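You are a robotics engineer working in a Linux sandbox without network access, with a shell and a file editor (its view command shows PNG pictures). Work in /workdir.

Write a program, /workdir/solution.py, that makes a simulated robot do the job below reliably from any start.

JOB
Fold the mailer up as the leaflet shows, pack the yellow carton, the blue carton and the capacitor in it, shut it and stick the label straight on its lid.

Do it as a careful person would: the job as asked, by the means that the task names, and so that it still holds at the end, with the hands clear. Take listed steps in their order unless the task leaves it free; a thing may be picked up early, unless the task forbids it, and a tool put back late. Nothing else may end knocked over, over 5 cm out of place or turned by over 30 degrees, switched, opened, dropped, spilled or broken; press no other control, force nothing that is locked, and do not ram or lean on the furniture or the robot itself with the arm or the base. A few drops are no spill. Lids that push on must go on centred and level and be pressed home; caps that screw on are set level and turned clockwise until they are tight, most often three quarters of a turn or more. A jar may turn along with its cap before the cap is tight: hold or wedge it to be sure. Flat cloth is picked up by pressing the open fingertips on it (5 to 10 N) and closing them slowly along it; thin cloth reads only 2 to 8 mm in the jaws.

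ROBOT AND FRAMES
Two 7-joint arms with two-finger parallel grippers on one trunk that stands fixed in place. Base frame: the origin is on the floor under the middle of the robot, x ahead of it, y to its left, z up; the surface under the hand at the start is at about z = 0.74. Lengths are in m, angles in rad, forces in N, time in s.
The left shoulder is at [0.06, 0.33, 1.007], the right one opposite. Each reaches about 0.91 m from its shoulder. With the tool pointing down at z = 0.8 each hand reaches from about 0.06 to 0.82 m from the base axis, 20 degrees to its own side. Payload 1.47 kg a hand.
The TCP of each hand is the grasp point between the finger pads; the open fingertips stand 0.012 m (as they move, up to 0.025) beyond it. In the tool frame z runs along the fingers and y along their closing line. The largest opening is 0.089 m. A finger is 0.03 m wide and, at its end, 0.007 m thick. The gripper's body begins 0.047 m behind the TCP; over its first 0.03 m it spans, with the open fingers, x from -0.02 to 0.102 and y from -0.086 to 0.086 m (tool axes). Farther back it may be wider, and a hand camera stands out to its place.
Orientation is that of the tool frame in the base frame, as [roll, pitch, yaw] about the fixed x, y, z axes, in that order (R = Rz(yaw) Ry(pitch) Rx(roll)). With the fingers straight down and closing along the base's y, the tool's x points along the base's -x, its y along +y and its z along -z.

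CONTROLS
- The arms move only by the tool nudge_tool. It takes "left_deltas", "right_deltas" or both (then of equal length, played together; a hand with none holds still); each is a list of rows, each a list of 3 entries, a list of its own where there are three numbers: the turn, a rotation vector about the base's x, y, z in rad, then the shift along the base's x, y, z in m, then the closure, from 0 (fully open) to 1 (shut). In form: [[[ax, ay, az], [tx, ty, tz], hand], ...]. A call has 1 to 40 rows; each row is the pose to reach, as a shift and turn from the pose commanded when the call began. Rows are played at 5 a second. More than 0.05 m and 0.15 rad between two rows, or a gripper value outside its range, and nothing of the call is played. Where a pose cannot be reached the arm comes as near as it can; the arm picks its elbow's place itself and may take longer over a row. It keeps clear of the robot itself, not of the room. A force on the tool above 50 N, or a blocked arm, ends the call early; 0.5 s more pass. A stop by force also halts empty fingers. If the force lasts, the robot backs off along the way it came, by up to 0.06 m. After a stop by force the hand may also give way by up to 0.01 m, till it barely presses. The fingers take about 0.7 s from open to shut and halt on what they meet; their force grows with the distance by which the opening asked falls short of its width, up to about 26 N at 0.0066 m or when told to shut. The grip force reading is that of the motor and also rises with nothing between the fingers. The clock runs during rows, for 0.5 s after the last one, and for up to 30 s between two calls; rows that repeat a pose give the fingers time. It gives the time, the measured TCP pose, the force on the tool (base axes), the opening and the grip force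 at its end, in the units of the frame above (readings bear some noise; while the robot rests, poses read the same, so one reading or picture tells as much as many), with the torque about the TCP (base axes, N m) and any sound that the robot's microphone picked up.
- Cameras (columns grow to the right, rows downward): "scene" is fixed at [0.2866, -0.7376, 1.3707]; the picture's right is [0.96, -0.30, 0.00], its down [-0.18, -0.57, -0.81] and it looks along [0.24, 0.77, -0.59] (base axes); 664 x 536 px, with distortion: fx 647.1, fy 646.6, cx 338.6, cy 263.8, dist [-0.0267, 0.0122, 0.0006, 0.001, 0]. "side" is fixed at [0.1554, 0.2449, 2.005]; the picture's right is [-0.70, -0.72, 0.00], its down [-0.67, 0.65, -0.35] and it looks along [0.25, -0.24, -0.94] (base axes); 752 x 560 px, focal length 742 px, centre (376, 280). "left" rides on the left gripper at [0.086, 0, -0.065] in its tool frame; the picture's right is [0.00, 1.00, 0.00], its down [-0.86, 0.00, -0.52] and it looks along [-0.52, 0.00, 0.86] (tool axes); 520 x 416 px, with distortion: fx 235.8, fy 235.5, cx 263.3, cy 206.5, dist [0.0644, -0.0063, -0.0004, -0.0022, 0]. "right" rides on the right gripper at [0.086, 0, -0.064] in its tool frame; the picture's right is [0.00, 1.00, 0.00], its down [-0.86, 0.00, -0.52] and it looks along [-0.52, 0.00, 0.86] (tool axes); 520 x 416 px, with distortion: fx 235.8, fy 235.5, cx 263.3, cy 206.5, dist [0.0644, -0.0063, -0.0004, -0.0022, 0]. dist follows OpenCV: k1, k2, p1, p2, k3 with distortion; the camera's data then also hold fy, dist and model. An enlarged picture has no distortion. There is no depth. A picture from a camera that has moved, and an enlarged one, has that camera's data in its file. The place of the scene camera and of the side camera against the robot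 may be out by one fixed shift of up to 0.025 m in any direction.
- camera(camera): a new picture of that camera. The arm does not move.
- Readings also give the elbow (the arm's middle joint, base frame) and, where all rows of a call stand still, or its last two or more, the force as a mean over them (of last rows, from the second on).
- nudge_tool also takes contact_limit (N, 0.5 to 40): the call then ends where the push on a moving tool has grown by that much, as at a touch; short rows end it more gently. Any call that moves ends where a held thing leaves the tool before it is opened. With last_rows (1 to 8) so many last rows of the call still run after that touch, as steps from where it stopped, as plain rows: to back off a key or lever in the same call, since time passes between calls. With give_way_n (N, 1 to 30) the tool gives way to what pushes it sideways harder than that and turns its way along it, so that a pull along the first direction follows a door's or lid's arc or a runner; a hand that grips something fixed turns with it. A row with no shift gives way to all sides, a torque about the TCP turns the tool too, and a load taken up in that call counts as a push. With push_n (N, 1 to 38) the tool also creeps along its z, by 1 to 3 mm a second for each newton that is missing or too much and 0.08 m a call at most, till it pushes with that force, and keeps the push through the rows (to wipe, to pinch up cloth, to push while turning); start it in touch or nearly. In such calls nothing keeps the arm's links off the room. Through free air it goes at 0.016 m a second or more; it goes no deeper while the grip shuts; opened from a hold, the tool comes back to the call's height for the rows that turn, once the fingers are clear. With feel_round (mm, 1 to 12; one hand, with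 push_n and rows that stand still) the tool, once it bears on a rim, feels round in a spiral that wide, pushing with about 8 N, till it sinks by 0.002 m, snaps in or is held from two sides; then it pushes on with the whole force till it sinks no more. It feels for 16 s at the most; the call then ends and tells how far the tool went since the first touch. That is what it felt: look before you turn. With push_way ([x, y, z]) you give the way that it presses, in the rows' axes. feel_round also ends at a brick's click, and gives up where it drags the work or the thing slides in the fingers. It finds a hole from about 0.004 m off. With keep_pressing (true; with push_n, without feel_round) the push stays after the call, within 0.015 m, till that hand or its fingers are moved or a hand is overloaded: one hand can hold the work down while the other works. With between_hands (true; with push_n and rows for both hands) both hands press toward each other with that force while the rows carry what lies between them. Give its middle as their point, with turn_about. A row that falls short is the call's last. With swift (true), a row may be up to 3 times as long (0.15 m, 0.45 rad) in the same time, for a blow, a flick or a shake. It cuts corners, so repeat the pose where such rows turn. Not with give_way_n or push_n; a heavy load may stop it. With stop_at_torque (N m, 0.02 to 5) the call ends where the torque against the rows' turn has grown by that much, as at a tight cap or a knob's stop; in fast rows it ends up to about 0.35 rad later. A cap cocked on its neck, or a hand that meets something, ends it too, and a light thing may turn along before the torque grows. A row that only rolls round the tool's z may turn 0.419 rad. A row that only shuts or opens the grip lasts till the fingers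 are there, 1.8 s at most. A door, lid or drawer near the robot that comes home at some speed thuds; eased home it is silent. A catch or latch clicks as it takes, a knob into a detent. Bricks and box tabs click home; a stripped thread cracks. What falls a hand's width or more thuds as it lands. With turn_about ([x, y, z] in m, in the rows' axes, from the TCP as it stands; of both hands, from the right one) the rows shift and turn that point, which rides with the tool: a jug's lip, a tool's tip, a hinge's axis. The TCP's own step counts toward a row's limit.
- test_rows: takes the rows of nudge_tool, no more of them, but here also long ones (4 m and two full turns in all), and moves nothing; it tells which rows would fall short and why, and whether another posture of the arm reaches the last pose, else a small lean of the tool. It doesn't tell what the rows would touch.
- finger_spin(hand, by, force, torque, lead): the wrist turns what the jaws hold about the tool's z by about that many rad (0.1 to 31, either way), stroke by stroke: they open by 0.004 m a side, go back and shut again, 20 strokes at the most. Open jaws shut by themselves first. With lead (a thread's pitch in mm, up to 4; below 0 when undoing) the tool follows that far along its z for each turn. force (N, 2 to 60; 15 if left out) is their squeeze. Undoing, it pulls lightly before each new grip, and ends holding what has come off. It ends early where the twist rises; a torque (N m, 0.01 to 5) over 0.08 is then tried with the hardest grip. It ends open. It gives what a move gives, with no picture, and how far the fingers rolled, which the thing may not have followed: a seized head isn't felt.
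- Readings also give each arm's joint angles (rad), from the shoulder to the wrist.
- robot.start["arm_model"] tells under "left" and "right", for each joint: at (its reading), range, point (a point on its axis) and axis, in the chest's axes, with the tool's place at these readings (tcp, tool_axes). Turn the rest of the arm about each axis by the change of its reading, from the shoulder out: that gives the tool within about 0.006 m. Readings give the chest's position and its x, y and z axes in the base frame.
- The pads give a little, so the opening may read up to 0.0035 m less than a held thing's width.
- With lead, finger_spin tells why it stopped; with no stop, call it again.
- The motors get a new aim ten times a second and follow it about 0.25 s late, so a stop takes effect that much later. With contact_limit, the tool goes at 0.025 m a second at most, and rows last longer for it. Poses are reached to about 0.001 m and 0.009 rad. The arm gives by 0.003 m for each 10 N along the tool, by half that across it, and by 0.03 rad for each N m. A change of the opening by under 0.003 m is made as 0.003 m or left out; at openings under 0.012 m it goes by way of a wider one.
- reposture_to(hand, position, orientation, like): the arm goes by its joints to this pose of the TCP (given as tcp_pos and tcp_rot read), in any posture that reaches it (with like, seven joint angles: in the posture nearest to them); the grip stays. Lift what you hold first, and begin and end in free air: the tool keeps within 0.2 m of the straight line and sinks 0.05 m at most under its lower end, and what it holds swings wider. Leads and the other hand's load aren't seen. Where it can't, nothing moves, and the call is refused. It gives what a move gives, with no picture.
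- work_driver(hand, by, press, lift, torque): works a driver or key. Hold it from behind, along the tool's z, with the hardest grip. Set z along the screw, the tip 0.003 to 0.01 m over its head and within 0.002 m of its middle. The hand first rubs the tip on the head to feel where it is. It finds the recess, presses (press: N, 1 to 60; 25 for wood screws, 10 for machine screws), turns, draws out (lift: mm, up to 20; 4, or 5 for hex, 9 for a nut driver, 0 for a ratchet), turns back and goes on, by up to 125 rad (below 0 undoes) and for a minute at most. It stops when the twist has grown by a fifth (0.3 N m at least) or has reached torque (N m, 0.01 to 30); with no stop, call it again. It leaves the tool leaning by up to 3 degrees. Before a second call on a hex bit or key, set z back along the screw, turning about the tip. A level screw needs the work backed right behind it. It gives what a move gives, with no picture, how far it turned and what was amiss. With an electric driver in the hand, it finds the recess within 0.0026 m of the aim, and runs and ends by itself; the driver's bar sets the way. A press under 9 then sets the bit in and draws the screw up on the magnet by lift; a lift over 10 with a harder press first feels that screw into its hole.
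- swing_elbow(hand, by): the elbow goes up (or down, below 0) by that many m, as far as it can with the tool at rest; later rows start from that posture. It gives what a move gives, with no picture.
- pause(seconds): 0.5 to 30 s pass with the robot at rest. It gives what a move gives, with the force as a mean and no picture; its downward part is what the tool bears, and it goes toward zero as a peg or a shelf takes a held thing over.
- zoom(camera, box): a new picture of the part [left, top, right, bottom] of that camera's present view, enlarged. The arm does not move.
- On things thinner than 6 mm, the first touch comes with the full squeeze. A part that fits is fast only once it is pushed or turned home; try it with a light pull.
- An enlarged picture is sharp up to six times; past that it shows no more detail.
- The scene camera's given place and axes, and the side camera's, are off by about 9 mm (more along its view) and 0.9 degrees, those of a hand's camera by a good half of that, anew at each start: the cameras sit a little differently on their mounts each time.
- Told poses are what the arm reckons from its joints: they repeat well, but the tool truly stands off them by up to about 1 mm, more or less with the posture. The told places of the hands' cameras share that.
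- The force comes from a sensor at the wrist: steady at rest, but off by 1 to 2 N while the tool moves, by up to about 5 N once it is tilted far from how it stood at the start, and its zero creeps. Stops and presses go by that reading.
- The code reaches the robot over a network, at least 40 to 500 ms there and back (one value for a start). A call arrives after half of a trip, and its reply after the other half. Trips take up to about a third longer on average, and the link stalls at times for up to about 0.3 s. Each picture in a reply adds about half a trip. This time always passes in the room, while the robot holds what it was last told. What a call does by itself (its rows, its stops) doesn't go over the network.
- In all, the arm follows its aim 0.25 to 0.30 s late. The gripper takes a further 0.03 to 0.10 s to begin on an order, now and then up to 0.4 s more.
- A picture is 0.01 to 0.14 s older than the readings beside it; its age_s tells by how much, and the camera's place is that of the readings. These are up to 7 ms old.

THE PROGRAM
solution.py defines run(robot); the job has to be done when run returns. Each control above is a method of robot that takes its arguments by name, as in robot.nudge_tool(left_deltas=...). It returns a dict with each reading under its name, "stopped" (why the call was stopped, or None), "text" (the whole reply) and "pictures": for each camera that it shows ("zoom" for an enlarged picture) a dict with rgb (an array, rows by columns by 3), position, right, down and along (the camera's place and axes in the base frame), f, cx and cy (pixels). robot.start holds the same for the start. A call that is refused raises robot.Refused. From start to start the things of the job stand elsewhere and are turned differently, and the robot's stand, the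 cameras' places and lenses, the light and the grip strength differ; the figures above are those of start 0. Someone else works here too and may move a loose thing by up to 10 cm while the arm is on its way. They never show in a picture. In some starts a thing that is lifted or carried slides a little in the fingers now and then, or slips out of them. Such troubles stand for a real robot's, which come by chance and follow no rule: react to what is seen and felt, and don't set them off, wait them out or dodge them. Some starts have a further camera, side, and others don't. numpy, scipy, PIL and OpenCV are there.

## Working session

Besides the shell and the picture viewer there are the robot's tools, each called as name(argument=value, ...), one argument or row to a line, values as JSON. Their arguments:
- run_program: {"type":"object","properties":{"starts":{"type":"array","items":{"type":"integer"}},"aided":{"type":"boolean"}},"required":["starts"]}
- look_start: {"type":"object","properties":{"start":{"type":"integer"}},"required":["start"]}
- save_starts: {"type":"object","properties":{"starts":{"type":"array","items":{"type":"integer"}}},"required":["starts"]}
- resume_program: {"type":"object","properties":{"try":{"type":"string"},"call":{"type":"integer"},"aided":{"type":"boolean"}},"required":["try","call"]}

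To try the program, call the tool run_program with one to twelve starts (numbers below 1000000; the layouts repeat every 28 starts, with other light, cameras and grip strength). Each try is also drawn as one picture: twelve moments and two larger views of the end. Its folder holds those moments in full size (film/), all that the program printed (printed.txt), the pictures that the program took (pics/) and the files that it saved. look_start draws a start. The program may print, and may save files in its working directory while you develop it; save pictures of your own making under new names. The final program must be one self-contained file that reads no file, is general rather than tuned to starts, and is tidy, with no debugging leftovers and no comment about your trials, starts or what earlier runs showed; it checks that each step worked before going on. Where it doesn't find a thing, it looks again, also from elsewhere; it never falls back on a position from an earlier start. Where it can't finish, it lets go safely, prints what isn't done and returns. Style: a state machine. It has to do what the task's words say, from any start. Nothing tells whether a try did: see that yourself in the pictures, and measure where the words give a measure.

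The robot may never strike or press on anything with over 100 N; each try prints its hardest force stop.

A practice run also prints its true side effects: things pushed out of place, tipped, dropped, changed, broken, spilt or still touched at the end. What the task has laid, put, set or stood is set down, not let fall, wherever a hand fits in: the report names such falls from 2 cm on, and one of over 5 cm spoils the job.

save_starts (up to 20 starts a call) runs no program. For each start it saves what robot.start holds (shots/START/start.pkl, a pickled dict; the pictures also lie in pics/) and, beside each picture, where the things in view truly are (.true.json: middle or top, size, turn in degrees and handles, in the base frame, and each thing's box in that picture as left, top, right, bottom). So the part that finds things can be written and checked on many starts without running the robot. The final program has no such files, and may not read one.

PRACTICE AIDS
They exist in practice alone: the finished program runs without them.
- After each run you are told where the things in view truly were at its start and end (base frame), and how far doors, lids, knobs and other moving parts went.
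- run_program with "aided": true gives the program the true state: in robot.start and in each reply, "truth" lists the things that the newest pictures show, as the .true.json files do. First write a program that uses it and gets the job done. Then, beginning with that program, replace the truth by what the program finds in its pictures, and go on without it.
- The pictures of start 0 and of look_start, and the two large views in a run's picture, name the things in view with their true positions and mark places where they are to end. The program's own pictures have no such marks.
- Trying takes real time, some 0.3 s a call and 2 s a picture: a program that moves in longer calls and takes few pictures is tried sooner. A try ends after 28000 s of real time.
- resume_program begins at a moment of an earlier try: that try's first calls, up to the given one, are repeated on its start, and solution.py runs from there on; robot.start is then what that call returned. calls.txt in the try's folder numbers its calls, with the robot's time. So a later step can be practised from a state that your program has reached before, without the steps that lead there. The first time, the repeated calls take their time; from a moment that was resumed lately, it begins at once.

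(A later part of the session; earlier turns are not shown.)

```bash
cd /workdir && sed -n 470,853p dev/job.py
```

```text
                             for hand, path in stroke.items()))
        arms.move({hand: [path[last].moved(UP * 14), path[last].moved(UP * 35)] for hand, path in stroke.items()})
        for hand in HANDS:
            arms.resync(hand)
        arms.move({hand: within_reach(hand, path[last].moved(UP * 150)) for hand, path in stroke.items()})
        return last

    def align(self):
        """Clear the items out of the way and drag the blank, with both hands, to the place of work."""
        for _ in range(20):
            frame = self.mailer.frame
            there = np.linalg.norm(frame.origin - self.place.origin) < 9 and abs(wrap(frame.yaw - self.place.yaw)) < 3.5
            route = self.table.route(frame, frame if there else self.place, list(self.items.values()))
            taken = cells_of(BLANK, route) | cells_of(LOW_WORK, route[-1])
            in_the_way = [name for name, item in self.items.items() if distance_to(taken)[footprint([item])].min() < 12]
            if in_the_way:
                name = in_the_way[0]
                self.set_aside(name, self.fetch(name, False)[0], taken, self.items[name].frame.origin)
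                continue
            if there:
                return
            self.mailer = Mailer(Frame(*route[self.drag(self.table.stroke(route))]))
            self.look(slack=12)
        raise Setback('the blank does not come to the place of work')

    # ------------------------------------------------------------ folding
    def lift_by_friction(self):
        """Press a pad against the front edge and raise it, and the base with it, round the back crease."""
        arms, box = self.arms, self.mailer
        depth = 5.0 if box.frame.world(FRONT_EDGE)[0] < self.table.edge - 2 else 0.3
        work = [edge_pose(box, 46, 0)] + [ramp_pose(box, *step) for step in ((25, 30), (12, 0), (70, 0), (40, 25))]
        self.approach('left', [edge_pose(box, 0, -8, 100), edge_pose(box, 0, -8, 8)], work)
        idle, overlap = arms.force('left'), 5.4
        arms.move({'left': [edge_pose(box, 0, v, -depth) for v in (-6, -6, overlap)]}, step=4, dwell=2)
        overlap += np.clip((10.5 - (idle - arms.force('left')) @ box.frame.axes[:, 1]) / 1.8, -3, 5.5)
        arms.move({'left': edge_pose(box, 0, -2, -depth)}, step=4)
        press = [edge_pose(box, 0, v, -depth) for v in (1, 4)]
        press += [edge_pose(box, 0, overlap, z - depth) for z in (0, 0, 0, 1.5, 3, 5, 8)]
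        lift = [edge_pose(box, a, overlap * (1 - 0.6 * sin(a) ** 2), -depth)
                for a in (*range(6, 47, 5), 46, 46, 37, 29, 22)]
        under = [edge_pose(box, 22, -14), ramp_pose(box, 25, 30), ramp_pose(box, 12, 22), ramp_pose(box, 12)]
        arms.move({'left': press + lift + under})

    def start_creases(self):
        """Tip the base up while the back wall is pinned. Then pin the base and raise the front wall on a finger."""
        arms, box = self.arms, self.mailer
        if box.angles['back'] > 10 and box.angles['front'] > 20:
            return
        check(max(box.angles.values()) > 10 or not self.astray(), 'the blank has left its place', redo='align')
        self.release()
        self.hold, self.working = ('right', 'back'), ['front', 'back']
        self.pin('right', pin_pose(box, 18, 85, AWAY, (28, 0)), 26)
        if box.angles['front'] > 20:
            tipping = [ramp_pose(box, 18, 0, tipped) for tipped in (0, 10, 20, 30, 42, 42, 42, 30, 15, 0)]
            self.approach('left', [ramp_pose(box, 12, 30).moved(UP * 90), ramp_pose(box, 12, 30)], tipping)
            arms.move({'left': tipping})
        else:
            self.lift_by_friction()
        arms.ease('right')
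        pose = base_pin_pose(box)
        arms.move({'right': [arms.aim['right'].moved(UP * 35), *(pose.moved(UP * z) for z in (45, 20, 10, 5, 1.5))]})
        self.hold = 'right', 'base'
        arms.bear('right', 26)
        arms.move({'left': [ramp_pose(box, a) for a in (20, 30, 40, 50, 60, 70, 70, 55, 40)]
                   + [ramp_pose(box, 40, 25), ramp_pose(box, 40, 25).moved(UP * 80)]})
        angles, self.working = self.look({'back': 13, 'front': 25}), ()
        check(angles['back'] > 10 and angles['front'] > 20, 'the walls have not stayed up')

    def raise_lid(self):
        if self.hold != ('right', 'base'):
            self.release()
            self.hold = 'right', 'base'
            self.pin('right', base_pin_pose(self.mailer), 26)
            self.look({'back': self.mailer.angles['back']})
        box, start, self.working = self.mailer, self.mailer.angles['back'], ['back']
        check(start > 10, 'the lid lies too low to get under', redo='crease')
        up = [lid_pose(box, 'left', a, min(a / 3, 10)) for a in np.linspace(start + 3, 85, 8)]
        down = [lid_pose(box, 'left', a, lid) for a, lid in ((85, 10), (85, 10), (70, 4), (50, 0))]
        self.approach('left', way_behind_lid(box, 'left', max(start - 8, 7.5)), up)
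        self.arms.move({'left': up + down + way_behind_lid(box, 'left', 30)[::-1]})
        self.assume({'back': 38})

    def fold_back(self):
        """Card springs back by nearly half, so each fold is taken far over and held there."""
        arms = self.arms
        self.hold_side_panel()
        start = self.look({'back': self.mailer.angles['back']}, facing=True)['back']
        check(start > 25, 'the lid has not stayed up', redo='lid')
        box, top, self.working = self.mailer, 156 + 4 * (start > 60), ['back']
        over = [lid_pose(box, 'left', a, np.clip((a - start) / 5, 0, 10)) for a in np.linspace(start - 5, 132, 11)]
        slide = [back_pose(box, 134, height) for height in (150, 125, 100, 75, 48)]
        self.approach('left', way_behind_lid(box, 'left', max(start - 12, 6)), over + slide)
        arms.move({'left': over + slide + [back_pose(box, a, 48) for a in (140, 146, 151, top)]})
        arms.wait(8)
        easing = over[-1:] + [lid_pose(box, 'left', a, (a - 90) / 8) for a in range(125, 80, -10)]
        arms.move({'left': [back_pose(box, 145, 48)] + slide[::-1] + easing + way_behind_lid(box, 'left', 72)[::-1]})
        check(77 < self.look({'back': 86})['back'] < 105, 'the back wall does not stand upright')

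    def fold_front(self):
        arms = self.arms
        self.hold_side_panel()
        box, start, self.working = self.mailer, self.mailer.angles['front'], ['front']
        entry = front_pose(box, max(start - 12, 10)).moved(self.along(0, -25, 5))
        over = [front_pose(box, a) for a in np.linspace(start, 146 + 5 * (start > 60), 12)]
        self.approach('left', [entry.moved(UP * 90), entry], over)
        arms.move({'left': over})
        arms.wait(6)
        easing = [front_pose(box, a) for a in range(135, 60, -10)]
        arms.move({'left': easing + [easing[-1].moved(self.along(0, -10, 100))]})
        self.rest('left')
        self.release()
        check(75 < self.look({'front': 82})['front'] < 105, 'the front wall does not stand upright')

    def swing_flap(self, hand, pose_at, start, top, way_in):
        """Push a flap round from `start` to `top`, hold it there and let it come back."""
        entry, over = pose_at(start - 27), [pose_at(a) for a in np.linspace(start, top, 11)]
        self.approach(hand, [entry.moved(self.along(*shift)) for shift in way_in] + [entry], over)
        self.arms.move({hand: over})
        self.arms.wait(5)
        away = [pose_at(60).moved(self.along(SIDES[hand] * u, v, z)) for u, v, z in ((40, 0, 15), (60, -25, 100))]
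        self.arms.move({hand: [pose_at(a) for a in np.linspace(top - 15, 60, 6)] + away})

    def fold_ears(self, side):
        s = SIDES[side]
        self.hold_wall(OTHER[side], 'front')
        folded = {f'{side} {end} ear': 85 for end in ('back', 'front')}
        self.working, way_in = list(folded), ((s * 35, 0, 110), (s * 35, 0, 30))
        for end in ('back', 'front'):
            self.swing_flap(side, lambda a: ear_pose(self.mailer, side, end, a), 0, 148, way_in)
        angles = self.look(folded)
        check(min(angles[name] for name in folded) > 42, 'an ear has not stayed in')
        self.assume(folded)

    def raise_side(self, side):
        """Tip the mailer to get a finger under the flat side, and bend that up until it stays off the table."""
        arms, s, other, outer = self.arms, SIDES[side], OTHER[side], side + ' outer'
        self.hold_wall(other, 'front')
        box, self.working = self.mailer, [outer]
        if box.angles[outer] > 20:
            return
        beside = box.frame.pose((s * 245, 0, 11), INWARD[side], (s * 30, -6))
        path = [side_pose(box, side, a, 10) for a in (13, 25, 37, 49, 61, 73, 61, 49, 37, 25)]
        self.approach(side, [beside.moved(UP * 130), beside.moved(UP * 60)], [beside, *path])
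        arms.ease(other)
        standing = arms.aim[other]
        tipped = standing.turned(self.along(0, -s * 8, 0), box.frame.world((-s * HALF_U, 0, 0)))
        arms.move({other: tipped, side: beside}, step=15)
        arms.move({side: beside.moved(self.along(-s * 35, 0, 0))})
        arms.move({other: standing}, step=5)
        arms.bear(other, 12)
        arms.move({side: path + [path[-1].moved(self.along(s * 45, 0, z)) for z in (0, 110)]})
        check(self.look({outer: 35}, slack=7, facing=True)[outer] > 20, 'the side has not stayed up')
        if np.linalg.norm(self.mailer.frame.origin - box.frame.origin) > 4:
            self.release()

    def roll_side(self, side):
        """Fold the side up and over the ears, and press its tab into the slot."""
        arms, s = self.arms, SIDES[side]
        locked = {f'{side} outer': 90, f'{side} top': 92, f'{side} inner': 88}
        self.hold_wall(OTHER[side], 'front')
        box, self.working, clicks = self.mailer, list(locked), arms.clicks
        rise = [side_pose(box, side, a, 10) for a in np.linspace(box.angles[side + ' outer'] - 12, 85, 6)]
        rise += [side_pose(box, side, 90, curl) for curl in (20, 35, 50, 65, 75)]
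        way_in = [rise[0].moved(self.along(s * 45, 0, z)) for z in (110, 0)]
        if box.angles[OTHER[side] + ' outer'] < 80:
            behind = way_behind_lid(box, side, 68)
            way_in = behind + [lid_pose(box, side, a) for a in (80, 90, 99, 90, 75)] + behind[:0:-1] + way_in
        self.approach(side, way_in, rise + [roll_pose(box, side, -15, 102), straddle_pose(box, side, 60, 89, 11)])
        arms.move({side: rise})
        arms.move({side: roll_pose(box, side, -15, 102)}, dwell=2)
        roll = [roll_pose(box, side, *step) for step in ((0, 102), (12, 100), (22, 92), (35, 89), (50, 88.5))]
        arms.move({side: roll}, step=10)
        arms.move({side: [straddle_pose(box, side, 58, 89, 22), straddle_pose(box, side, 60, 89, 11)]}, step=5)
        arms.move({side: [straddle_pose(box, side, 82.6, 82.6, z) for z in (11, 11, 11, 11, 8)]}, step=3, dwell=2)
        arms.move({side: straddle_pose(box, side, 70, 95, 9)}, dwell=2)
        arms.move({side: straddle_pose(box, side, 70, 95, 76)})
        for force in (14, 26):
            arms.move({side: [straddle_pose(box, side, 81, 81, z) for z in (76, 76, 76, 67)]})
            arms.bear(side, force)
            arms.ease(side)
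            if arms.clicks > clicks:
                break
        away = straddle_pose(box, side, 120, 120, 160).moved(self.along(0, -30, 0))
        arms.move({side: [straddle_pose(box, side, 81, 81, 95), away]})
        self.rest(side)
        self.release()
        self.assume({'front': 89, 'back': 89, f'{side} front ear': 90, f'{side} back ear': 90})
        angles = self.look(locked)
        check(arms.clicks > clicks and angles[f'{side} outer'] > 80, 'the side wall has not locked')
        self.assume(locked)

    def fold_wing(self, side):
        s, wing = SIDES[side], side + ' wing'
        self.place = self.table.farther_out(self.place)
        self.hold_wall(OTHER[side], 'side')
        self.working, before = [wing], self.mailer.frame
        self.swing_flap(side, lambda a: wing_pose(self.mailer, side, a), 0, 163, ((s * 50, 0, 70), (s * 50, 0, 0)))
        angle = self.look({wing: 92})[wing]
        check(angle > 65 and abs(wrap(self.mailer.frame.yaw - before.yaw)) < 6, 'the wing has not stayed in')
        self.assume({wing: 92})

    def fold_tuck(self):
        arms = self.arms
        if self.mailer.angles['tuck'] > 35:
            return
        self.hold_rim()
        box, self.working = self.mailer, ['tuck']
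        lid, tuck = box.angles['lid'], box.angles['tuck']
        pose = tuck_pose(box, lid, tuck, 50)
        bend = [tuck_pose(box, -a / 9, a, 0) for a in np.linspace(tuck + 10, 90, 9)]
        way_in = [pose.moved(self.along(-140, 0, 75)), pose.moved(-60 * pose.axes[:, 2]), pose]
        self.approach('left', way_in, bend, elbow=-1)
        arms.move({'left': pose.but(gap=0)})
        check(1.2 < arms.gap('left') < 6, 'the fingers are not on the tuck flap')
        arms.move({'left': bend})
        arms.wait(4)
        arms.move({'left': [tuck_pose(box, 0, a, 0) for a in (75, 62, 50)]})
        pose = tuck_pose(box, 0, 50, 40)
        arms.move({'left': pose})
        arms.move({'left': [pose.moved(-50 * pose.axes[:, 2]), pose.moved(-50 * pose.axes[:, 2] + UP * 30)]})
        check(self.look({'tuck': 46})['tuck'] > 28, 'the tuck flap has not stayed bent')

    def reopen(self, way_down):
        """Take the pinched lid back up the way it came, and on until it will stay upright."""
        arms = self.arms
        passed = np.argmin([np.linalg.norm(pose.at - arms.aim['left'].at) for pose in way_down])
        arms.move({'left': way_down[passed::-1] + [vee_pose(self.mailer, lid, 128, 36) for lid in (0, -10, -10, -10)]})
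        arms.move({'left': vee_pose(self.mailer, 5, 80, 40, FULL_GAP)})
        self.assume({'lid': 5, 'tuck': 70})

    def lower_lid(self):
        """Pinch the tuck flap toward the lid, so that it passes inside the front wall as the lid comes down."""
        arms = self.arms
        self.hold_rim()
        box = self.mailer
        lid, tuck = np.clip(box.angles['lid'], 0, 55), box.angles['tuck']
        entry = vee_pose(box, lid, tuck - 14, 40, FULL_GAP)
        bend = [vee_pose(box, lid + 6 * k ** 0.5, tuck + (110 - tuck) * k, 40, FULL_GAP)
                for k in np.linspace(0.1, 1, 6)]
        down = [vee_pose(box, a, np.interp(a, [20, 50, 70], [128, 124, 112]), np.interp(a, [10, 30, 70], [36, 31, 25]))
                for a in np.linspace(lid + 15, 70, 8)]
        way_in = [entry.moved(self.along(-140, 0, 55)), entry.moved(UP * 55), entry]
        self.approach('left', way_in, bend + down, elbow=-1)
        arms.move({'left': bend})
        arms.move({'left': [vee_pose(box, lid + 8, 120, 38, 70), vee_pose(box, lid + 10, 128, 36)]}, dwell=2)
        self.assume({'lid': 20, 'tuck': 70})
        if arms.move({'left': down}, contact_limit=16):
            self.reopen(down)
            raise Setback('the lid has jammed', redo='right wing')
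        arms.move({'left': [shutting_pose(box, 72, 72, 45), shutting_pose(box, 74, 74)]}, step=12, dwell=2)
        arms.ease('right')
        arms.move({'right': arms.aim['right'].moved(self.along(20, -30, 20))})
        self.release()

    def shut_lid(self):
        arms, lid, self.working = self.arms, self.mailer.angles['lid'], ['lid', 'tuck']
        if lid < 66:
            self.lower_lid()
        else:
            above = shutting_pose(self.mailer, lid - 10, 80)
            self.approach('left', [above.moved(UP * 100), above])
        press = [shutting_pose(self.mailer, a, 80) for a in (80, 86, 93, 98)]
        for limit in (20, 26, 32):
            arms.move({'left': press}, step=12, dwell=4, contact_limit=limit)
            down = arms.measured('left').at[2] < TABLE_Z + WALL + 2
            if down:
                break
        arms.move({'left': arms.aim['left'].moved(UP * 120)})
        self.assume({'lid': 88 if down else 78, 'tuck': 88})
        check(down and self.look({'lid': 90})['lid'] > 85, 'the lid does not stay shut')

    # ------------------------------------------------------------ the label
    def peeling(self, pitch):
        """The way in to the label, the pose under it, the pinch and the way up, with the fingers at this pitch."""
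        feeder, depth = self.label.frame, max(11.5 * sin(pitch) / cos(pitch), 10)
        gap = max((depth + 9) / cos(pitch), 30)
        under = label_pose(feeder, pitch, -30, -depth, gap)
        return ([label_pose(feeder, 70, -70, 120, gap), under.moved(-55 * under.axes[:, 2])], [under],
                [label_pose(feeder, pitch, PINCH, 2, g) for g in (gap, 12, 0)],
                [label_pose(feeder, pitch, PINCH + v, z, 0) for v, z in ((1, 10), (3, 25), (0, 60), (0, 110))])

    def laying(self):
        """The way down to the lid with the label, and away from it."""
        return [label_pose(self.label_place(), LABEL_PITCH, PINCH + v, z, 0)
                for v, z in ((0, 85), (0, 5), (-55, 20), (-100, 150))]

    def find_posture(self, spin, ways):
        """Try the right arm's postures in turn. Gives the number of the first of these ways that one of them allows."""
        for elbow in (0, 1, -1):
            self.arms.reposture('right', self.resting('right', spin), elbow)
            for k, way in enumerate(ways):
                if not self.arms.misses('right', way):
                    return k
        raise OutOfReach('no posture of the arm reaches the label\'s places')

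    def holds_label(self):
        return 0.15 < self.arms.gap('right') < 3.5

    def peel_label(self):
        """Raise the end that overhangs the feeder with the lower finger, pinch it and lift the label off."""
        arms = self.arms
        if self.hold:
            return
        self.look_at_label()
        self.rest('right')
        self.set_elbow('left', self.place.yaw + OUTWARD['left'], 1)
        spin, choices = self.label.frame.yaw + 180, [self.peeling(pitch) for pitch in (LABEL_PITCH, 33, 45, 53, 60)]
        try:
            choice = self.find_posture(spin, [sum(parts, []) + self.laying() for parts in choices])
        except OutOfReach:
            choice = self.find_posture(spin, [sum(parts, []) for parts in choices])
        way_in, under, pinch, way_up = choices[choice]
        arms.move({'right': way_in})
        arms.move({'right': under}, step=15)
        arms.move({'right': pinch}, step=3, dwell=3)
        check(self.holds_label(), 'the label is not between the fingers')
        self.hold = 'right', 'label'
        arms.move({'right': way_up[:-1]}, carrying=True, step=4)
        arms.move({'right': way_up[-1]}, carrying=True, step=20)

    def label_place(self):
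        return Frame(*self.mailer.frame.world((LABEL_U, 0, 0))[:2], self.mailer.frame.yaw, TABLE_Z + WALL + CARD)

    def look_at_lid(self, raised):
        """How far the label lies off its place on the lid: across, along and in its turn."""
        place = self.label_place()
        self.view_from({'left': self.eyes.aimed('left', place.origin, (0, 0), 250, OUTWARD['left'] + place.yaw)})
        fit = fit_laid_label(self.eyes.shoot('left', Item(place, self.label.size).solids(), 70), place, raised)
        check(fit.support > 0.5, 'the label is not to be seen on the lid', redo='peel')
        return fit.values[:3]

    def stick_label(self):
        """Lay the label straight on the lid. It clings to fingers, so each hand holds it down as the other leaves."""
        arms, aim = self.arms, self.label_place()

        def lay(v, z, gap=0):
            return label_pose(aim, LABEL_PITCH, PINCH + v, z, gap)

        if not self.hold:
            return
        if arms.misses('right', self.laying()):
            self.find_posture(aim.yaw + 180, [self.laying(), self.laying()[:-1]])
        for last in (False, False, True):
            arms.move({'right': lay(0, 85)}, carrying=True, step=24)
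            arms.move({'right': [lay(0, 60), lay(0, 9)]}, carrying=True, step=6)
            u, v, askew = self.look_at_lid(raised=10)
            if last or np.hypot(u, v) < 3.5 and abs(askew) < 2.5:
                break
            arms.move({'right': lay(0, 60)}, carrying=True, step=6)
            aim = Frame(*aim.world((-u, -v, 0))[:2], aim.yaw - askew, aim.origin[2])
        self.pin('left', self.label_place().pose((0, 20, 1), OUTWARD['left']), 7)
        arms.move({'right': lay(-2, 8.5, 10)}, dwell=3)
        arms.move({'right': lay(-30, 9.5, 10)}, step=3)
        arms.move({'right': [lay(-34, 24, 10), lay(-34, 24)]}, step=12, dwell=3)
        check(not self.holds_label(), 'the label has stayed between the fingers')
        self.hold = None
        arms.move({'right': [lay(0, 24), lay(0, 12), lay(0, 7)]}, step=12)
        arms.bear('right', 6)
        self.back_out('left')
        arms.ease('right')
        arms.move({'right': [lay(0, 24), lay(-100, 150)]}, step=20, leeway=40)
        arms.reposture('right', self.resting('right', aim.yaw + OUTWARD['right']))

    def smooth_label(self):
        """Dab the label down from end to end."""
        u, v, askew = self.look_at_lid(raised=0)
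        place = self.label_place()
        label = Frame(*place.world((u, v, 0))[:2], place.yaw + askew, place.origin[2])
        dabs = [label.pose((a, b, z), OUTWARD['left'])
                for b in (27, 13, 0, -13, -27) for a in (-10, 10) for z in (7, 0, -6, -6, -6, 7)]
        self.approach('left', [dabs[0].moved(UP * 100)], dabs[:1])
        self.arms.move({'left': dabs})
        self.back_out('left')

    def inspect(self):
        check(self.look({'lid': 90})['lid'] > 80, 'the lid has come open')
        u, v, askew = self.look_at_lid(raised=0)
        self.rest(*HANDS)
        off = np.hypot(u, v)
        check(off < 12 and abs(askew) < 6, f'the label sticks {off:.0f} mm and {abs(askew):.0f} degrees off its place')


def run(robot):
    Job(robot).run()
```

```bash
cd /workdir && cat dev/model.py && cat dev/harness.py
```

```text
# ---------------------------------------------------------------- the mailer
# Its frame: u along the base's long side, v from the front wall to the lid, z up.
CARD = 3.0
HALF_U, HALF_V, WALL = 85.8, 51.6, 59.0
EAR_U, WING_U, LID = 82.4, 74.7, 99.8


def both_halves(half):
    return half + [(-u, v) for u, v in reversed(half)]


def make_panels():
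    """name: (parent, a point of the crease, the way the panel lies from it, its flat outline)"""
    ear = [(82.4, 54.6), (125.6, 54.7), (129.9, 58.9), (129.9, 92.7), (105.3, 107.0), (82.4, 108.5)]
    wing = [(74.7, 112.8), (82.0, 113.9), (92.8, 118.3), (106.6, 129.8), (117.6, 144.2), (124.8, 155.7),
            (125.0, 186.0), (74.7, 204.0)]
    tuck = [(70.1, 210.2), (70.1, 242.6), (67.6, 250.6), (64.1, 256.2), (57.0, 261.0), (49.9, 262.8)]
    panels = {
        'base': (None, (0, 0), (0, 1), both_halves([(85.8, -51.6), (85.8, 51.6)])),
        'front': ('base', (0, -51.6), (0, -1), both_halves([(83.0, -110.6), (83.0, -51.6)])),
        'back': ('base', (0, 51.6), (0, 1), both_halves([(83.0, 51.6), (83.0, 110.4)])),
        'lid': ('back', (0, 110.4), (0, 1), both_halves([(75.3, 110.4), (75.3, 210.2)])),
        'tuck': ('lid', (0, 210.2), (0, 1), both_halves(tuck))}
    for side, s in SIDES.items():
        for name, parent, u, outline in (
                ('front ear', 'front', EAR_U, [(a, -b) for a, b in ear]),
                ('back ear', 'back', EAR_U, ear),
                ('wing', 'lid', WING_U, wing),
                ('outer', 'base', HALF_U, [(85.8, -53.1), (144.9, -53.1), (144.9, 53.1), (85.8, 53.1)]),
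                ('top', side + ' outer', 144.9, [(144.9, -49.1), (151.4, -48.8), (151.4, 48.8), (144.9, 49.1)]),
                ('inner', side + ' top', 151.4, [(151.4, -48.8), (208.9, -46.0), (208.9, 46.0), (151.4, 48.8)])):
            panels[f'{side} {name}'] = (parent, (s * u, 0), (s, 0), [(s * a, b) for a, b in outline])
    return panels


def prism(outline, height):
    return np.array([(u, v, z) for z in (0.0, height) for u, v in outline])


def rectangle(length, width, u=0.0, v=0.0):
    return [(u + a * length / 2, v + b * width / 2) for a, b in ((1, 1), (-1, 1), (-1, -1), (1, -1))]


PANELS = make_panels()
SLABS = {name: prism(panel[3], CARD) for name, panel in PANELS.items()}


def panel_placements(angles):
    """For each panel, the turn and shift that take its points from the flat blank to these folds."""
    placed = {'base': (np.eye(3), np.zeros(3))}
    for name, (parent, crease, way, _) in PANELS.items():
        if parent:
            crease = np.array([*crease, CARD / 2])
            fold = turn(angles.get(name, 0.0) * np.array([way[1], -way[0], 0.0]))
            axes, shift = placed[parent]
            placed[name] = axes @ fold, shift + axes @ (crease - fold @ crease)
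    return placed


class Mailer:
    """Where the mailer lies and how far each of its creases is folded."""

    def __init__(self, frame, angles=()):
        self.frame = frame
        self.angles = {name: 0.0 for name in PANELS if name != 'base'}
        self.angles.update(angles)

    def folded(self, changes):
        return Mailer(self.frame, {**self.angles, **changes})

    def place(self, panel, flat):
        """A point of the flat blank, in the mailer's frame as it is folded now."""
        axes, shift = panel_placements(self.angles)[panel]
        return np.asarray(flat, float) @ axes.T + shift

    def inward(self, panel):
        """The way a panel moves when it is folded further."""
        return panel_placements(self.angles)[panel][0][:, 2]

    def springy(self):
        """The creases that may sag or creep: of what has left the table and is not held by a rolled side."""
        if self.angles['left outer'] > 80:
            return ['lid', 'tuck', 'left wing', 'right wing']
        raised = []
        for name, (parent, *_) in PANELS.items():
            if parent in raised or name in ('front', 'back') and self.angles[name] > 8:
                raised.append(name)
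        return raised

    def solids(self):
        return [self.frame.world(SLABS[name] @ axes.T + shift)
                for name, (axes, shift) in panel_placements(self.angles).items()]


# ---------------------------------------------------------------- the other things
ITEMS = {'yellow carton': (58.0, 36.0, 18.0), 'blue carton': (40.0, 40.0, 17.0), 'capacitor': (47.0, 30.0, 19.0)}
LABEL, LABEL_HEIGHT = rectangle(50.0, 68.0), 75.5
FEEDER = rectangle(120.0, 118.0, 0.0, 48.0)
PACK_LEAN = 10.0


class Item:
    """A cuboid; its size is the extent along its frame's axes."""

    def __init__(self, frame, size):
        self.frame, self.size = frame, size

    def solids(self):
        return [self.frame.world(prism(rectangle(*self.size[:2]), self.size[2]))]


# ================================================================ development harness (not part of the final program)
import pickle, time, os, sys, traceback
from PIL import Image
LOG = open('log.txt', 'w')
def fmt(x):
    if isinstance(x, np.ndarray): return '[' + ','.join('%.1f' % v for v in x.ravel()).replace('.0', '') + ']'
    return '%.2f' % x if isinstance(x, (float, np.floating)) else str(x)
def log(*a): print(*map(fmt, a), file=LOG, flush=True)
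_print = print
def print(*a, **k):
    if k: return _print(*a, **k)
    log('!!', *a); _print(*[str(x)[:110] for x in a])
NAMES = {'front wall': 'front', 'back wall': 'back', 'tuck flap': 'tuck', 'outer wall': 'outer', 'wall top': 'top', 'inner wall': 'inner', 'lid wing': 'wing'}
def true_name(n):
    n = n[7:]
    for k, v in NAMES.items(): n = n.replace(k, v)
    return n
def short(n): return n.replace('left ', 'L').replace('right ', 'R').replace('front ear', 'fe').replace('back ear', 'be').replace('front', 'F').replace('back', 'B').replace('outer', 'out').replace('inner', 'in').replace('wing', 'w')
class Proxy:
    def __init__(s, robot): s._r = robot; s.calls = 0; s.T = {}; s.fresh = {}; s.time = 0; s.shots = []; s.take(robot.start)
    def take(s, z):
        s.time = z.get('time', s.time); s.fresh = {t['name']: t for t in z.get('truth', [])}; s.T.update(s.fresh)
    def __getattr__(s, k):
        f = getattr(s._r, k)
        if k in ('start', 'Refused'): return f
        def g(**kw):
            s.calls += 1; z = s.last = f(**kw); s.take(z); return z
        return g
G = {}
def true_frame(n):
    t = G['r'].T.get(n)
    return t and Frame(1000 * t['centre'][0], 1000 * t['centre'][1], t['yaw'])
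def true_angles(T): return {true_name(n): t['now'] for n, t in T.items() if 'now' in t}
def off(F, n, m=360):
    t = true_frame(n)
    return np.r_[t.local(F.origin)[:2], (F.yaw - t.yaw + m / 2) % m - m / 2] if t else ''
def dump(tag, obj):
    G['n'] = G.get('n', 0) + 1
    pickle.dump(obj, open('d%04d_%s.pkl' % (G['r'].calls, tag), 'wb'))
_shoot = Eyes.shoot
def shoot(self, hand, solids=None, margin=30.0):
    r = G['r']; zoom = r._r.zoom; got = {}
    v = _shoot(self, hand, solids, margin)
    return v
_init = View.__init__
def vinit(self, shot, hand, poses, error):
    self.raw = ({k: shot[k] for k in ('position', 'right', 'down', 'along', 'f', 'cx', 'cy')}, cv2.imencode('.jpg', shot['rgb'], [1, 97])[1], hand, {h: vars(p) for h, p in poses.items()})
    _init(self, shot, hand, poses, error)
View.__init__ = vinit
def raw(views): return [(*v.raw, v.error) for v in views]
_fm = fit_mailer
def fit_mailer(views, mailer, slack, creases=()):
    t0 = time.process_time(); seen, fit = _fm(views, mailer, slack, creases); T = G['r'].T; A = true_angles(T)
    dump('mailer', dict(views=raw(views), frame=frame_values(mailer.frame), angles=mailer.angles, slack=slack, creases=creases, T=T))
    show = [n for n in creases if creases[n] > 5 or abs(seen.angles[n] - A.get(n, seen.angles[n])) > 5]
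    log('  look', G['r'].calls, ''.join(v.hand[0] for v in views), 'sup', fit.support, 'err', off(seen.frame, 'mailer'), *['%s=%.0f/%.0f' % (short(n), seen.angles[n], A.get(n, np.nan)) for n in show], 'moved', np.r_[mailer.frame.local(seen.frame.origin)[:2], wrap(seen.frame.yaw - mailer.frame.yaw)])
    return seen, fit
_fi = fit_item
def fit_item(views, name, item, slack):
    seen, fit = _fi(views, name, item, slack)
    dump('item', dict(views=raw(views), name=name, frame=frame_values(item.frame) + [item.frame.origin[2]], size=item.size, slack=slack, T=G['r'].T))
    log('  item', G['r'].calls, name[:4], 'sup', fit.support, 'err', off(seen.frame, name, 90 if name[0] == 'b' else 180))
    return seen, fit
_fl = fit_laid_label
def fit_laid_label(view, place, raised):
    fit = _fl(view, place, raised); t = true_frame('label')
    dump('laid', dict(views=raw([view]), frame=frame_values(place) + [place.origin[2]], raised=raised, T=G['r'].T))
    log('  laid', G['r'].calls, 'sup', fit.support, fit.values, 'true', np.r_[place.local(t.origin)[:2], wrap(t.yaw - place.yaw)] if t else '')
    return fit
_cal = calibrate
def calibrate(views, mailer):
    b, E, fit = _cal(views, mailer); dump('survey', dict(views=raw(views), T=G['r'].T)); log('  cal sup', fit.support, 'err', off(b.frame, 'mailer'), *E.values())
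    return b, E, fit
_att = Arms.attempt
def attempt(self, paths, *a, **k):
    out = _att(self, paths, *a, **k); r = self.reply; job = G['job']
    F = job.mailer.frame if job.mailer else job.place
    notes = [l[:170] for l in r['text'].split('\n') if 'heard' in l]
    where = [f.name for f in traceback.extract_stack() if f.name not in ('attempt', 'move', 'run', 'enter', 'enter2', '<module>', 'travel', 'approach', '<lambda>')][-1]
    line = [G['r'].calls, 't%.0f' % r['time'], where]
    for h in HANDS:
        if h in paths or h in self.bearing:
            line += [h[0], F.local(self.measured(h).about(self.aim[h].point).at), self.force(h) @ F.axes, 'g%.1f' % self.gap(h), 'J' + fmt(np.round(np.degrees(r[h + '_joint angles'])))]
    A = true_angles(G['r'].fresh); last = G.setdefault('A', {})
    ch = {n: v for n, v in A.items() if abs(v - last.get(n, 0)) >= 2}; last.update(ch)
    line += ['|'] + ['%s=%.0f' % (short(n), v) for n, v in ch.items()]
    if 'mailer' in G['r'].fresh:
        e = -off(F, 'mailer')
        if np.abs(e).max() > 1.5: line += ['M', e]
    if 'label' in G['r'].fresh and 'label' in where:
        t = G['r'].fresh['label']; line += ['LAB', F.local(1000 * np.array(t['centre'])), 'yaw%.0f' % (t['yaw'] - F.yaw), 'tilt', t.get('tilt')]
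    bad = out[0] or any('short' in n for n in notes)
    log('  *' if bad else '  .', *line, (out[0] or '').replace('out of reach, approached as far as the arm can','').replace('; the commanded pose is now the measured one','')[:150], *notes)
    return out
Arms.attempt = attempt
_rp = Arms.reposture
def reposture(self, hand, pose, elbow=0):
    q0 = self.reply[hand + '_joint angles']; t0 = G['r'].time; _rp(self, hand, pose, elbow)
    log('  . repo', G['r'].calls, hand[0], elbow, np.round(np.degrees(q0)), np.round(np.degrees(self.reply[hand + '_joint angles'])), '%.1fs' % (G['r'].time - t0))
Arms.reposture = reposture
_ms = Arms.misses
def misses(self, hand, poses):
    n = _ms(self, hand, poses); t = G['r'].last['text']
    where = [f.name for f in traceback.extract_stack() if f.name not in ('misses', 'approach')][-1]
    if n or 'every' not in t: log('  reach', G['r'].calls, where, n, t.replace('\n', ' ').replace('(1 is at the shoulder)', '').replace('would fall short', '')[:200])
    return n
Arms.misses = misses
def pack_state(job):
    P = lambda p: vars(p)
    FV = lambda f: [*frame_values(f), f.origin[2]]
    return dict(aim={h: P(p) for h, p in job.arms.aim.items()}, bearing=job.arms.bearing, reply={k: v for k, v in job.arms.reply.items() if k != 'pictures'},
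                eyes=(job.eyes.errors, job.eyes.mounts), place=FV(job.place), mailer=job.mailer and (FV(job.mailer.frame), job.mailer.angles), table=job.table and vars(job.table),
                label=job.label and (FV(job.label.frame), job.label.size), items={n: (FV(i.frame), i.size) for n, i in job.items.items()}, hold=job.hold, calls=G['r'].calls, T=G['r'].T,
                extra={k: v for k, v in vars(job).items() if isinstance(v, (bool, int, float, str, set, list))})
def unpack_state(S, robot):
    job = Job.__new__(Job); job.robot = robot; job.working = (); job.unsure = False; job.aside = {}; vars(job).update(S['extra'])
    a = job.arms = Arms.__new__(Arms); a.robot = robot; a.reply = S['reply']; a.bearing = S['bearing']; a.clicks = 0; a.aim = {h: Pose(**p) for h, p in S['aim'].items()}
    e = job.eyes = Eyes.__new__(Eyes); e.robot = robot; e.arms = a; e.errors, e.mounts = S['eyes']
    job.place = Frame(*S['place']); job.mailer = S['mailer'] and Mailer(Frame(*S['mailer'][0]), S['mailer'][1]); job.hold = S['hold']
    job.table = None
    if S['table']: job.table = Table.__new__(Table); vars(job.table).update(S['table'])
    job.label = S['label'] and Item(Frame(*S['label'][0]), S['label'][1]); job.items = {n: Item(Frame(*f), z) for n, (f, z) in S['items'].items()}
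    robot.calls = S['calls']; robot.T = {**S['T'], **robot.T}
    return job
class Halt(BaseException): pass
_enter = Job.enter
def enter2(self, state):
    pickle.dump(pack_state(self), open('state_%s_%d.pkl' % (state.replace(' ', '_'), G['r'].calls), 'wb'))
    log('==', state, 'call', G['r'].calls, 't%.0f' % G['r'].time, 'real%.0f' % (time.time() - G['t0']), 'J', *[np.round(np.degrees(self.arms.reply[h + '_joint angles'])) for h in HANDS], *(['place', np.array(frame_values(self.place)), 'edge', self.table.edge] if state == 'align' else []))
    if state == STOP: raise Halt
    _enter(self, state)
Job.enter = enter2
_wd = Job.withdraw
def withdraw(self):
    G['fails'] = G.get('fails', 0) + 1
    if G['fails'] > MAXFAIL: raise Halt
    _wd(self)
Job.withdraw = withdraw
def run(robot):
    r = G['r'] = Proxy(robot); G['t0'] = time.time()
    job = G['job'] = unpack_state(pickle.loads(RESUME), r) if RESUME else Job(r)
    try: job.run(FIRST)
    except Halt: pass
    except Exception: log(traceback.format_exc()); _print(traceback.format_exc()[-500:])
    log('== end call', r.calls, 't%.0f' % r.time, 'real%.0f' % (time.time() - G['t0']))
```

```bash
cd /workdir && sed 's/ J\[[^]]*\]//g' runs/081_start88/log.txt | awk '/== right ears/,/== end/' | cut -c1-230 | head -90
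```

```text
== right ears call 105 t245 real307 J [25,-20,-2,135,15,48,105] [21,-18,6,133,17,48,107]
  . 106 t248 hold_wall r [227.8,-76.7,261.3] [-0.1,0.2,0.7] g0.0 | 
  . 108 t252 hold_wall l [-44.8,-53.2,35.1] [-0.1,0.2,0.1] g40.2 | 
  . 109 t254 hold_wall l [-44.7,-52.3,35.6] [-0,0.6,0] g2.7 | F=87 B=82 M [-0.5,1.7,1] 
  . 110 t256 bear l [-44.6,-53,34.3] [2,0.5,11.5] g2.7 | M [-0.5,1.7,1] 
  . 111 t260 view_from l [-44.7,-52.7,34.2] [0.5,-0.9,12.3] g2.7 r [57.4,-18.9,277.9] [0.1,0.1,0.5] g0.0 | M [-0.5,1.7,1] 
  look 112 r sup 0.99 err [-0.5,-0.1,-0.5] moved [-1,1.5,0.5]
  . 113 t263 rest l [-44.2,-53.9,34.1] [0.3,-0.9,12] g2.7 r [228.7,-80.3,259.9] [0.1,0,0.4] g0.0 | 
  . repo 114 r 1 [60,-28,-34,129,-16,75,-118] [84,-40,-49,128,-30,82,-112] 1.4s
  . 116 t268 swing_flap l [-44.3,-53.9,34.1] [0.5,-0.6,11.9] g2.7 r [110.9,85.8,9.7] [0,-0.4,0.5] g0.0 | 
  . 117 t271 swing_flap l [-44.3,-53.8,34] [0.6,-0.1,11.5] g2.7 r [61,23.3,17.6] [0.3,-0.5,1] g0.0 | Rbe=142 B=76 
  . 119 t280 swing_flap l [-44.3,-53.8,33.9] [0.4,0.5,11.6] g2.7 r [175.8,2.8,116.3] [-0.2,-0.3,0.4] g0.0 | 
  . 121 t284 swing_flap l [-44.4,-53.7,33.8] [0.6,-0.9,11.4] g2.7 r [104.6,-83.1,11.1] [0.1,-0.1,0.4] g0.0 | Rbe=82 
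  . 122 t287 swing_flap l [-44.5,-53.8,33.3] [0.5,-0.3,11.1] g2.7 r [62.2,-19,13.8] [0.4,0.9,0] g0.0 | Rfe=149 
  . 124 t296 swing_flap l [-44.6,-53.7,32.6] [1.2,0.3,11.7] g2.7 r [171.9,-54.6,112.9] [0.2,-0.1,0.2] g0.0 | Rfe=86 
  . 125 t301 view_from l [-44.6,-53.9,32.5] [0.5,0.7,10.9] g3.1 r [103,-27.9,258.6] [0.1,0.2,0.3] g0.0 | 
  look 126 r sup 1.00 err [-0.9,-0.9,-0.6] Rfe=60/86 Rbe=81/82 moved [-0.4,-0.8,-0.1]
== left ears call 126 t301 real420 J [29,11,3,139,43,24,80] [38,-18,-10,133,10,46,113]
  . 127 t303 ease l [-43.9,-53.3,33.1] [-0.1,0.6,0.4] g2.7 | 
  . 128 t304 back_out l [-43.9,-53.2,33.1] [0.5,0.4,0.1] g32.8 | F=82 
  . 129 t306 back_out l [-59.5,-54.4,75.6] [0.1,0.3,0] g32.8 | 
  . 130 t308 rise l [-59.3,-54.5,240.3] [-0,0.4,-0.2] g32.8 | 
  . 131 t310 rest l [-231.1,-99.8,260.2] [-0.3,0.6,-0.2] g0.0 | 
  . 133 t314 hold_wall r [44.9,-52.6,35] [0.3,-0.1,0.4] g40.2 | 
  . 134 t316 hold_wall r [44.8,-52.7,34.5] [0.2,-0.2,0.5] g2.7 | F=88 M [1.9,-0.1,-0.4] 
  . 135 t318 bear r [44.4,-52.5,34] [-1.2,-0.8,11.8] g2.7 | M [1.9,-0.1,-0.4] 
  . 136 t322 view_from l [-54.3,-24.9,277.7] [-0.2,0.8,-0.2] g0.0 r [44.5,-52.7,34] [-0.2,-0.7,12.4] g2.7 | M [1.9,-0.1,-0.4] 
  look 137 l sup 0.91 err [-2.3,-2.3,-0.3] moved [-0.4,-2.3,-0.8]
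  . 138 t325 rest l [-229.5,-100.4,260.4] [0.1,0.2,-0.1] g0.0 r [45.6,-49.8,34] [0.1,-1.2,13.4] g2.7 | M [2.3,2.3,0.3] 
  . repo 139 l 1 [66,-36,-41,131,-23,79,-116] [77,-42,-48,130,-30,83,-122] 1.1s
  . 141 t330 swing_flap l [-112.2,86.1,10.8] [0.3,0.4,-0.3] g0.0 r [45.7,-49.8,33.8] [-0.4,-0.7,12] g3.1 | M [2.3,2.3,0.3] 
  . 142 t333 swing_flap l [-60.9,27.1,21.3] [-1.1,0,0.2] g0.0 r [45.8,-49.7,33.8] [0.9,-0.7,12.9] g2.7 | Lbe=138 B=74 M [2.2,3.3,0.3] 
  . 144 t342 swing_flap l [-175.6,5.2,120.1] [0.2,0.5,-0.1] g0.0 r [45.8,-49.8,33.5] [0.1,-0.4,12.1] g2.7 | M [2.3,2.3,0.3] 
  . 146 t346 swing_flap l [-104.8,-82.8,11.3] [-0.1,0.9,-0.1] g0.0 r [46,-49.6,33.3] [1,-0.7,12.6] g3.1 | Lbe=79 M [2.3,2.3,0.3] 
  . 147 t349 swing_flap l [-62.5,-18.8,14.5] [-1.2,1.3,0.1] g0.0 r [46.1,-49.4,33.3] [0.7,-0.4,11.3] g2.7 | Lfe=146 M [2.2,3.3,0.3] 
  . 149 t358 swing_flap l [-172,-54.8,113.6] [0.5,0.5,-0.1] g0.0 r [45.9,-49.5,33] [-0.1,-0.9,12.7] g2.7 | Lfe=85 M [2.3,2.3,0.3] 
  . 150 t364 view_from l [-98.6,-37.2,259.2] [0.1,1,0] g0.0 r [45.8,-49.5,32.3] [-0.6,-0.5,12] g2.7 | M [2.3,2.3,0.3] 
  look 151 l sup 0.94 err [-0.7,-0.7,0.1] Lfe=54/85 Lbe=82/79 moved [1.6,1.6,0.4]
== left side call 151 t364 real548 J [25,-20,-2,135,15,48,105] [40,13,-3,137,45,20,88]
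  reach 152 raise_side 14 left hand : row 9, 10, 11, 12, 13, 14, 15, 16, 17, 18, 19, 20, 21, 22 (row 9: the arm would meet the robot's body; short by 0.0 m and 0.524 rad; another posture of the arm reaches the last pose)
  . 153 t366 rest l [-231.5,-100.5,260.1] [-0.3,0.4,-0.3] g0.0 r [43.9,-51.3,32] [-0.6,-0.4,11.3] g2.7 | 
  . repo 154 l 1 [17,-25,-3,132,-1,73,105] [75,-41,-47,130,-29,82,-52] 3.9s
  . 156 t372 raise_side l [-245,-0,70] [0.1,0.7,-0.3] g0.0 r [43.8,-51.6,31.4] [0.7,-0.1,10.7] g3.1 | 
  . 157 t374 ease r [43.6,-51.7,31.9] [0,-0.1,1.1] g2.7 | 
  . 158 t376 raise_side l [-244.1,0.6,10.4] [0.2,0.5,-0.1] g0.0 r [47.9,-51.1,38.1] [-0.4,-0.2,1] g2.7 | Rout=6 M [1.7,0.7,-0.1] 
  . 159 t376 raise_side l [-209.6,0.8,10.6] [-0.2,0.4,0] g0.0 | M [1.7,0.7,-0.1] 
  . 160 t378 raise_side r [43.6,-51,32.5] [1.1,-0.1,0.8] g2.7 | Lin=5 Ltop=6 Rout=1 Lout=10 M [0.6,1.7,-0.1] 
  . 161 t380 bear r [43.6,-51.6,31.4] [-0.6,-0.6,11.7] g2.7 | 
  . 162 t384 raise_side l [-236.9,0.6,162.6] [-0.4,0.7,-0.3] g0.0 r [43.8,-51.6,31.4] [-0.9,-0.2,11.4] g2.7 | 
  . 163 t388 view_from l [-53.7,-24.5,276.8] [-0.4,0.7,-0.4] g0.0 r [43.8,-51.6,31.4] [-0.2,-0.2,11.4] g2.7 | 
  look 164 l sup 0.84 err [-1.9,-1.3,0] Lout=33/10 moved [-1.3,-0.6,-0]
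== left lock call 164 t388 real607 J [115,-41,-70,116,-31,67,-97] [39,13,-2,137,45,20,88]
  . 167 t399 roll_side l [-240.7,0.4,44.1] [0.2,0.3,-0.1] g0.0 r [45.5,-50.7,30.9] [0.6,-0.7,11.9] g2.7 | Lin=1 B=85 Ltop=1 M [2.9,1.4,-0] 
  . 168 t405 roll_side l [-40.1,0.9,81.6] [-0.2,0.3,0.9] g0.0 r [46.7,-50.5,30.3] [1.9,-0.1,11.2] g2.7 | Lin=19 Ltop=74 Lbe=84 Lout=69 M [3.9,2.4,-0] 
  . 169 t407 roll_side l [-69.1,1,74.5] [-0.3,0.5,1.6] g65.1 r [46.6,-50.6,30.2] [1.6,-0.1,11.1] g2.7 | Lin=17 Lbe=79 Lout=17 Ltop=92 M [3.9,1.4,-0] 
  . 170 t409 roll_side l [-68.4,0.8,29.6] [0.8,2.2,2.2] g38.2 r [46.3,-50.6,29.9] [1.5,-0.2,11.5] g2.7 | Lfe=90 Lbe=89 Lout=-0 Ltop=138 B=80 M [3.9,1.4,-0] 
  . 171 t410 roll_side l [-74.2,0.5,12.2] [-0.3,1.1,4.8] g28.5 r [46,-50.6,29.8] [1.3,0.1,10.5] g2.7 | Lfe=109 Lbe=106 Ltop=156 M [3.9,1.4,-0] 
  . 172 t413 roll_side l [-76.2,0.1,14] [6.1,-1.5,12.4] g3.5 r [44.4,-50.7,29.4] [-1,0.5,11.7] g2.7 | Lfe=94 Lbe=94 Lin=45 Ltop=131 M [1.9,1.3,-0] 
  . 173 t414 roll_side l [-81.7,0.4,9] [1,0.6,1.9] g25.4 r [44.2,-50.8,29.3] [-0.7,-0.4,11.8] g3.1 | Lfe=99 Lbe=99 Ltop=136 M [1.9,1.3,-0] 
  . 174 t416 roll_side l [-82,0.1,75.3] [0.3,0.5,-0.1] g25.0 r [44.3,-50.8,29.2] [-0.9,-0.6,12.4] g2.7 | Lin=43 M [1.9,1.3,-0] 
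  . 175 t417 roll_side l [-80.8,0.5,66.5] [-0,0.6,0.1] g0.0 r [44.4,-50.8,29.1] [-0.3,-0.2,11.1] g2.7 | M [1.9,1.3,-0] 
  . 176 t420 bear l [-78.8,-0.4,36.8] [-0,0.8,10.3] g0.0 r [44.5,-49.7,28.7] [-1.3,2,11.3] g3.1 | Lfe=104 Lbe=102 Lout=3 M [1.9,1.3,-0] 
  . 177 t421 ease l [-80.2,0.4,38.3] [-0.1,0.6,-0.2] g0.0 r [44.9,-51,28.5] [-0.2,-1,12.1] g2.7 | Lin=41 M [1.9,1.3,-0] 
  . 178 t423 roll_side l [-81.6,-0.1,67.2] [0.1,0.7,0.3] g0.0 r [44.9,-51,28.3] [-0.7,-1,12.3] g2.7 | M [1.9,1.3,-0] 
  . 179 t426 bear l [-79.7,-1.3,35.7] [-0.1,3.2,23.5] g0.0 r [44.9,-49.2,27.9] [-1.1,4,12] g3.9 | Lfe=108 F=91 M [2.9,1.4,-0] 
  . 180 t428 ease l [-81.6,0.3,38.4] [-0,0.6,-0.1] g0.0 r [44.9,-51.1,27.9] [-0.4,-0.6,11] g2.7 | Lfe=105 F=87 M [2.9,1.4,-0] 
  . 181 t430 roll_side l [-119.9,-30.2,160.3] [0.1,0.2,0.1] g0.0 r [45,-51.1,27.9] [0.1,-1.2,13.2] g2.7 | M [2.9,1.4,-0] 
  . 182 t432 rest l [-229.3,-100.7,259.7] [0.2,0.6,-0.2] g0.0 r [45,-51.1,27.9] [0.3,-1,12.9] g2.7 | M [2.9,1.4,-0] 
  . 183 t433 ease r [44.9,-51.1,28.6] [0.1,-0.1,1.3] g2.7 | M [2.9,1.4,-0] 
  . 184 t434 back_out r [44.9,-51.1,28.5] [0,0,0.5] g32.8 | F=83 M [2.9,1.4,-0] 
  . 185 t435 back_out r [61,-52.7,70.9] [0,-0.2,0.7] g32.8 | M [2.9,1.4,-0] 
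  . 186 t437 rise r [60.5,-52.7,240.4] [-0.1,-0.1,0.6] g32.8 | M [2.9,1.4,-0] 
  . 187 t439 rest r [229.8,-76.1,259.7] [0,-0.1,0.4] g0.0 | M [2.9,1.4,-0] 
  . 188 t444 view_from l [-99.3,-37.6,258.9] [0.1,0.8,-0.2] g0.0 r [104.1,-27,258.1] [-0.1,-0.1,0.5] g0.0 | Lin=39 M [2.9,1.4,-0] 
  look 190 lr sup 0.63 err [-0.9,-0.7,-0.3] lid=-14/1 Lout=1/4 Ltop=113/138 Lin=76/39 moved [2,0.7,-0.3]
!! left lock: the side wall has not locked
  . 191 t446 rest l [-231.2,-102.3,260.6] [0.2,0.7,0.2] g0.0 | 
  . 192 t448 rest r [227.7,-75.6,260.3] [0.2,-0.2,0.3] g0.0 | 
== left lock call 192 t448 real710 J [29,-26,-13,132,-6,74,109] [29,-23,-8,130,-3,73,113]
  . 193 t450 view_from l [-98.7,-38.3,259] [0.2,0.6,-0.1] g0.0 r [104.7,-26.6,258.9] [-0.2,-0,0.7] g0.0 | 
  look 195 lr sup 0.97 err [-1.2,-1.1,-0.2] Lfe=89/103 Lbe=90/103 Lout=2/4 Ltop=121/138 Lin=61/39 moved [-0.2,-0.5,0.1]
  . 196 t453 hold_wall l [-231.6,-101.6,260.1] [0.2,0.8,-0.1] g0.0 | 
  . 198 t457 hold_wall r [45.6,-52.1,35.3] [-0.2,-0.1,0.8] g40.2 | 
  . 199 t459 hold_wall r [45.5,-52.2,34.9] [0,0,0.9] g2.7 | F=88 M [2.2,0.2,0.2] 
  . 200 t461 bear r [45.4,-52.4,34.3] [-0.9,-0.1,11.9] g2.7 | 
  . 201 t466 view_from l [-54.1,-26,277.5] [-0.3,0.6,0] g0.0 r [45.5,-52.9,34] [-1.3,-0.3,11.3] g3.1 | 
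  look 202 l sup 0.86 err [-1.6,-1.4,-0.8] Lfe=89/105 Lbe=90/103 moved [-0.4,-1.3,-0.6]
  * 205 t476 roll_side l [-247.5,-0.3,12.4] [-1.6,-2.8,7.8] g0.4 r [46.9,-51.1,34.3] [-0.1,0.3,0.5] g2.7 | B=85 M [2.6,1.4,0.8] stopped in row 5 (left hand): the force on the tool passed its limit at 65 N (the readings are from af
!! left lock: stopped in row 5 (left hand): the force on the tool passed its limit at 65 N (the readings are from after the stop); the commanded pose is now the measured one
  . 206 t478 back_out l [-269.8,-4,49.4] [0.1,0.8,0.1] g0.0 | M [2.6,1.4,0.8] 
```

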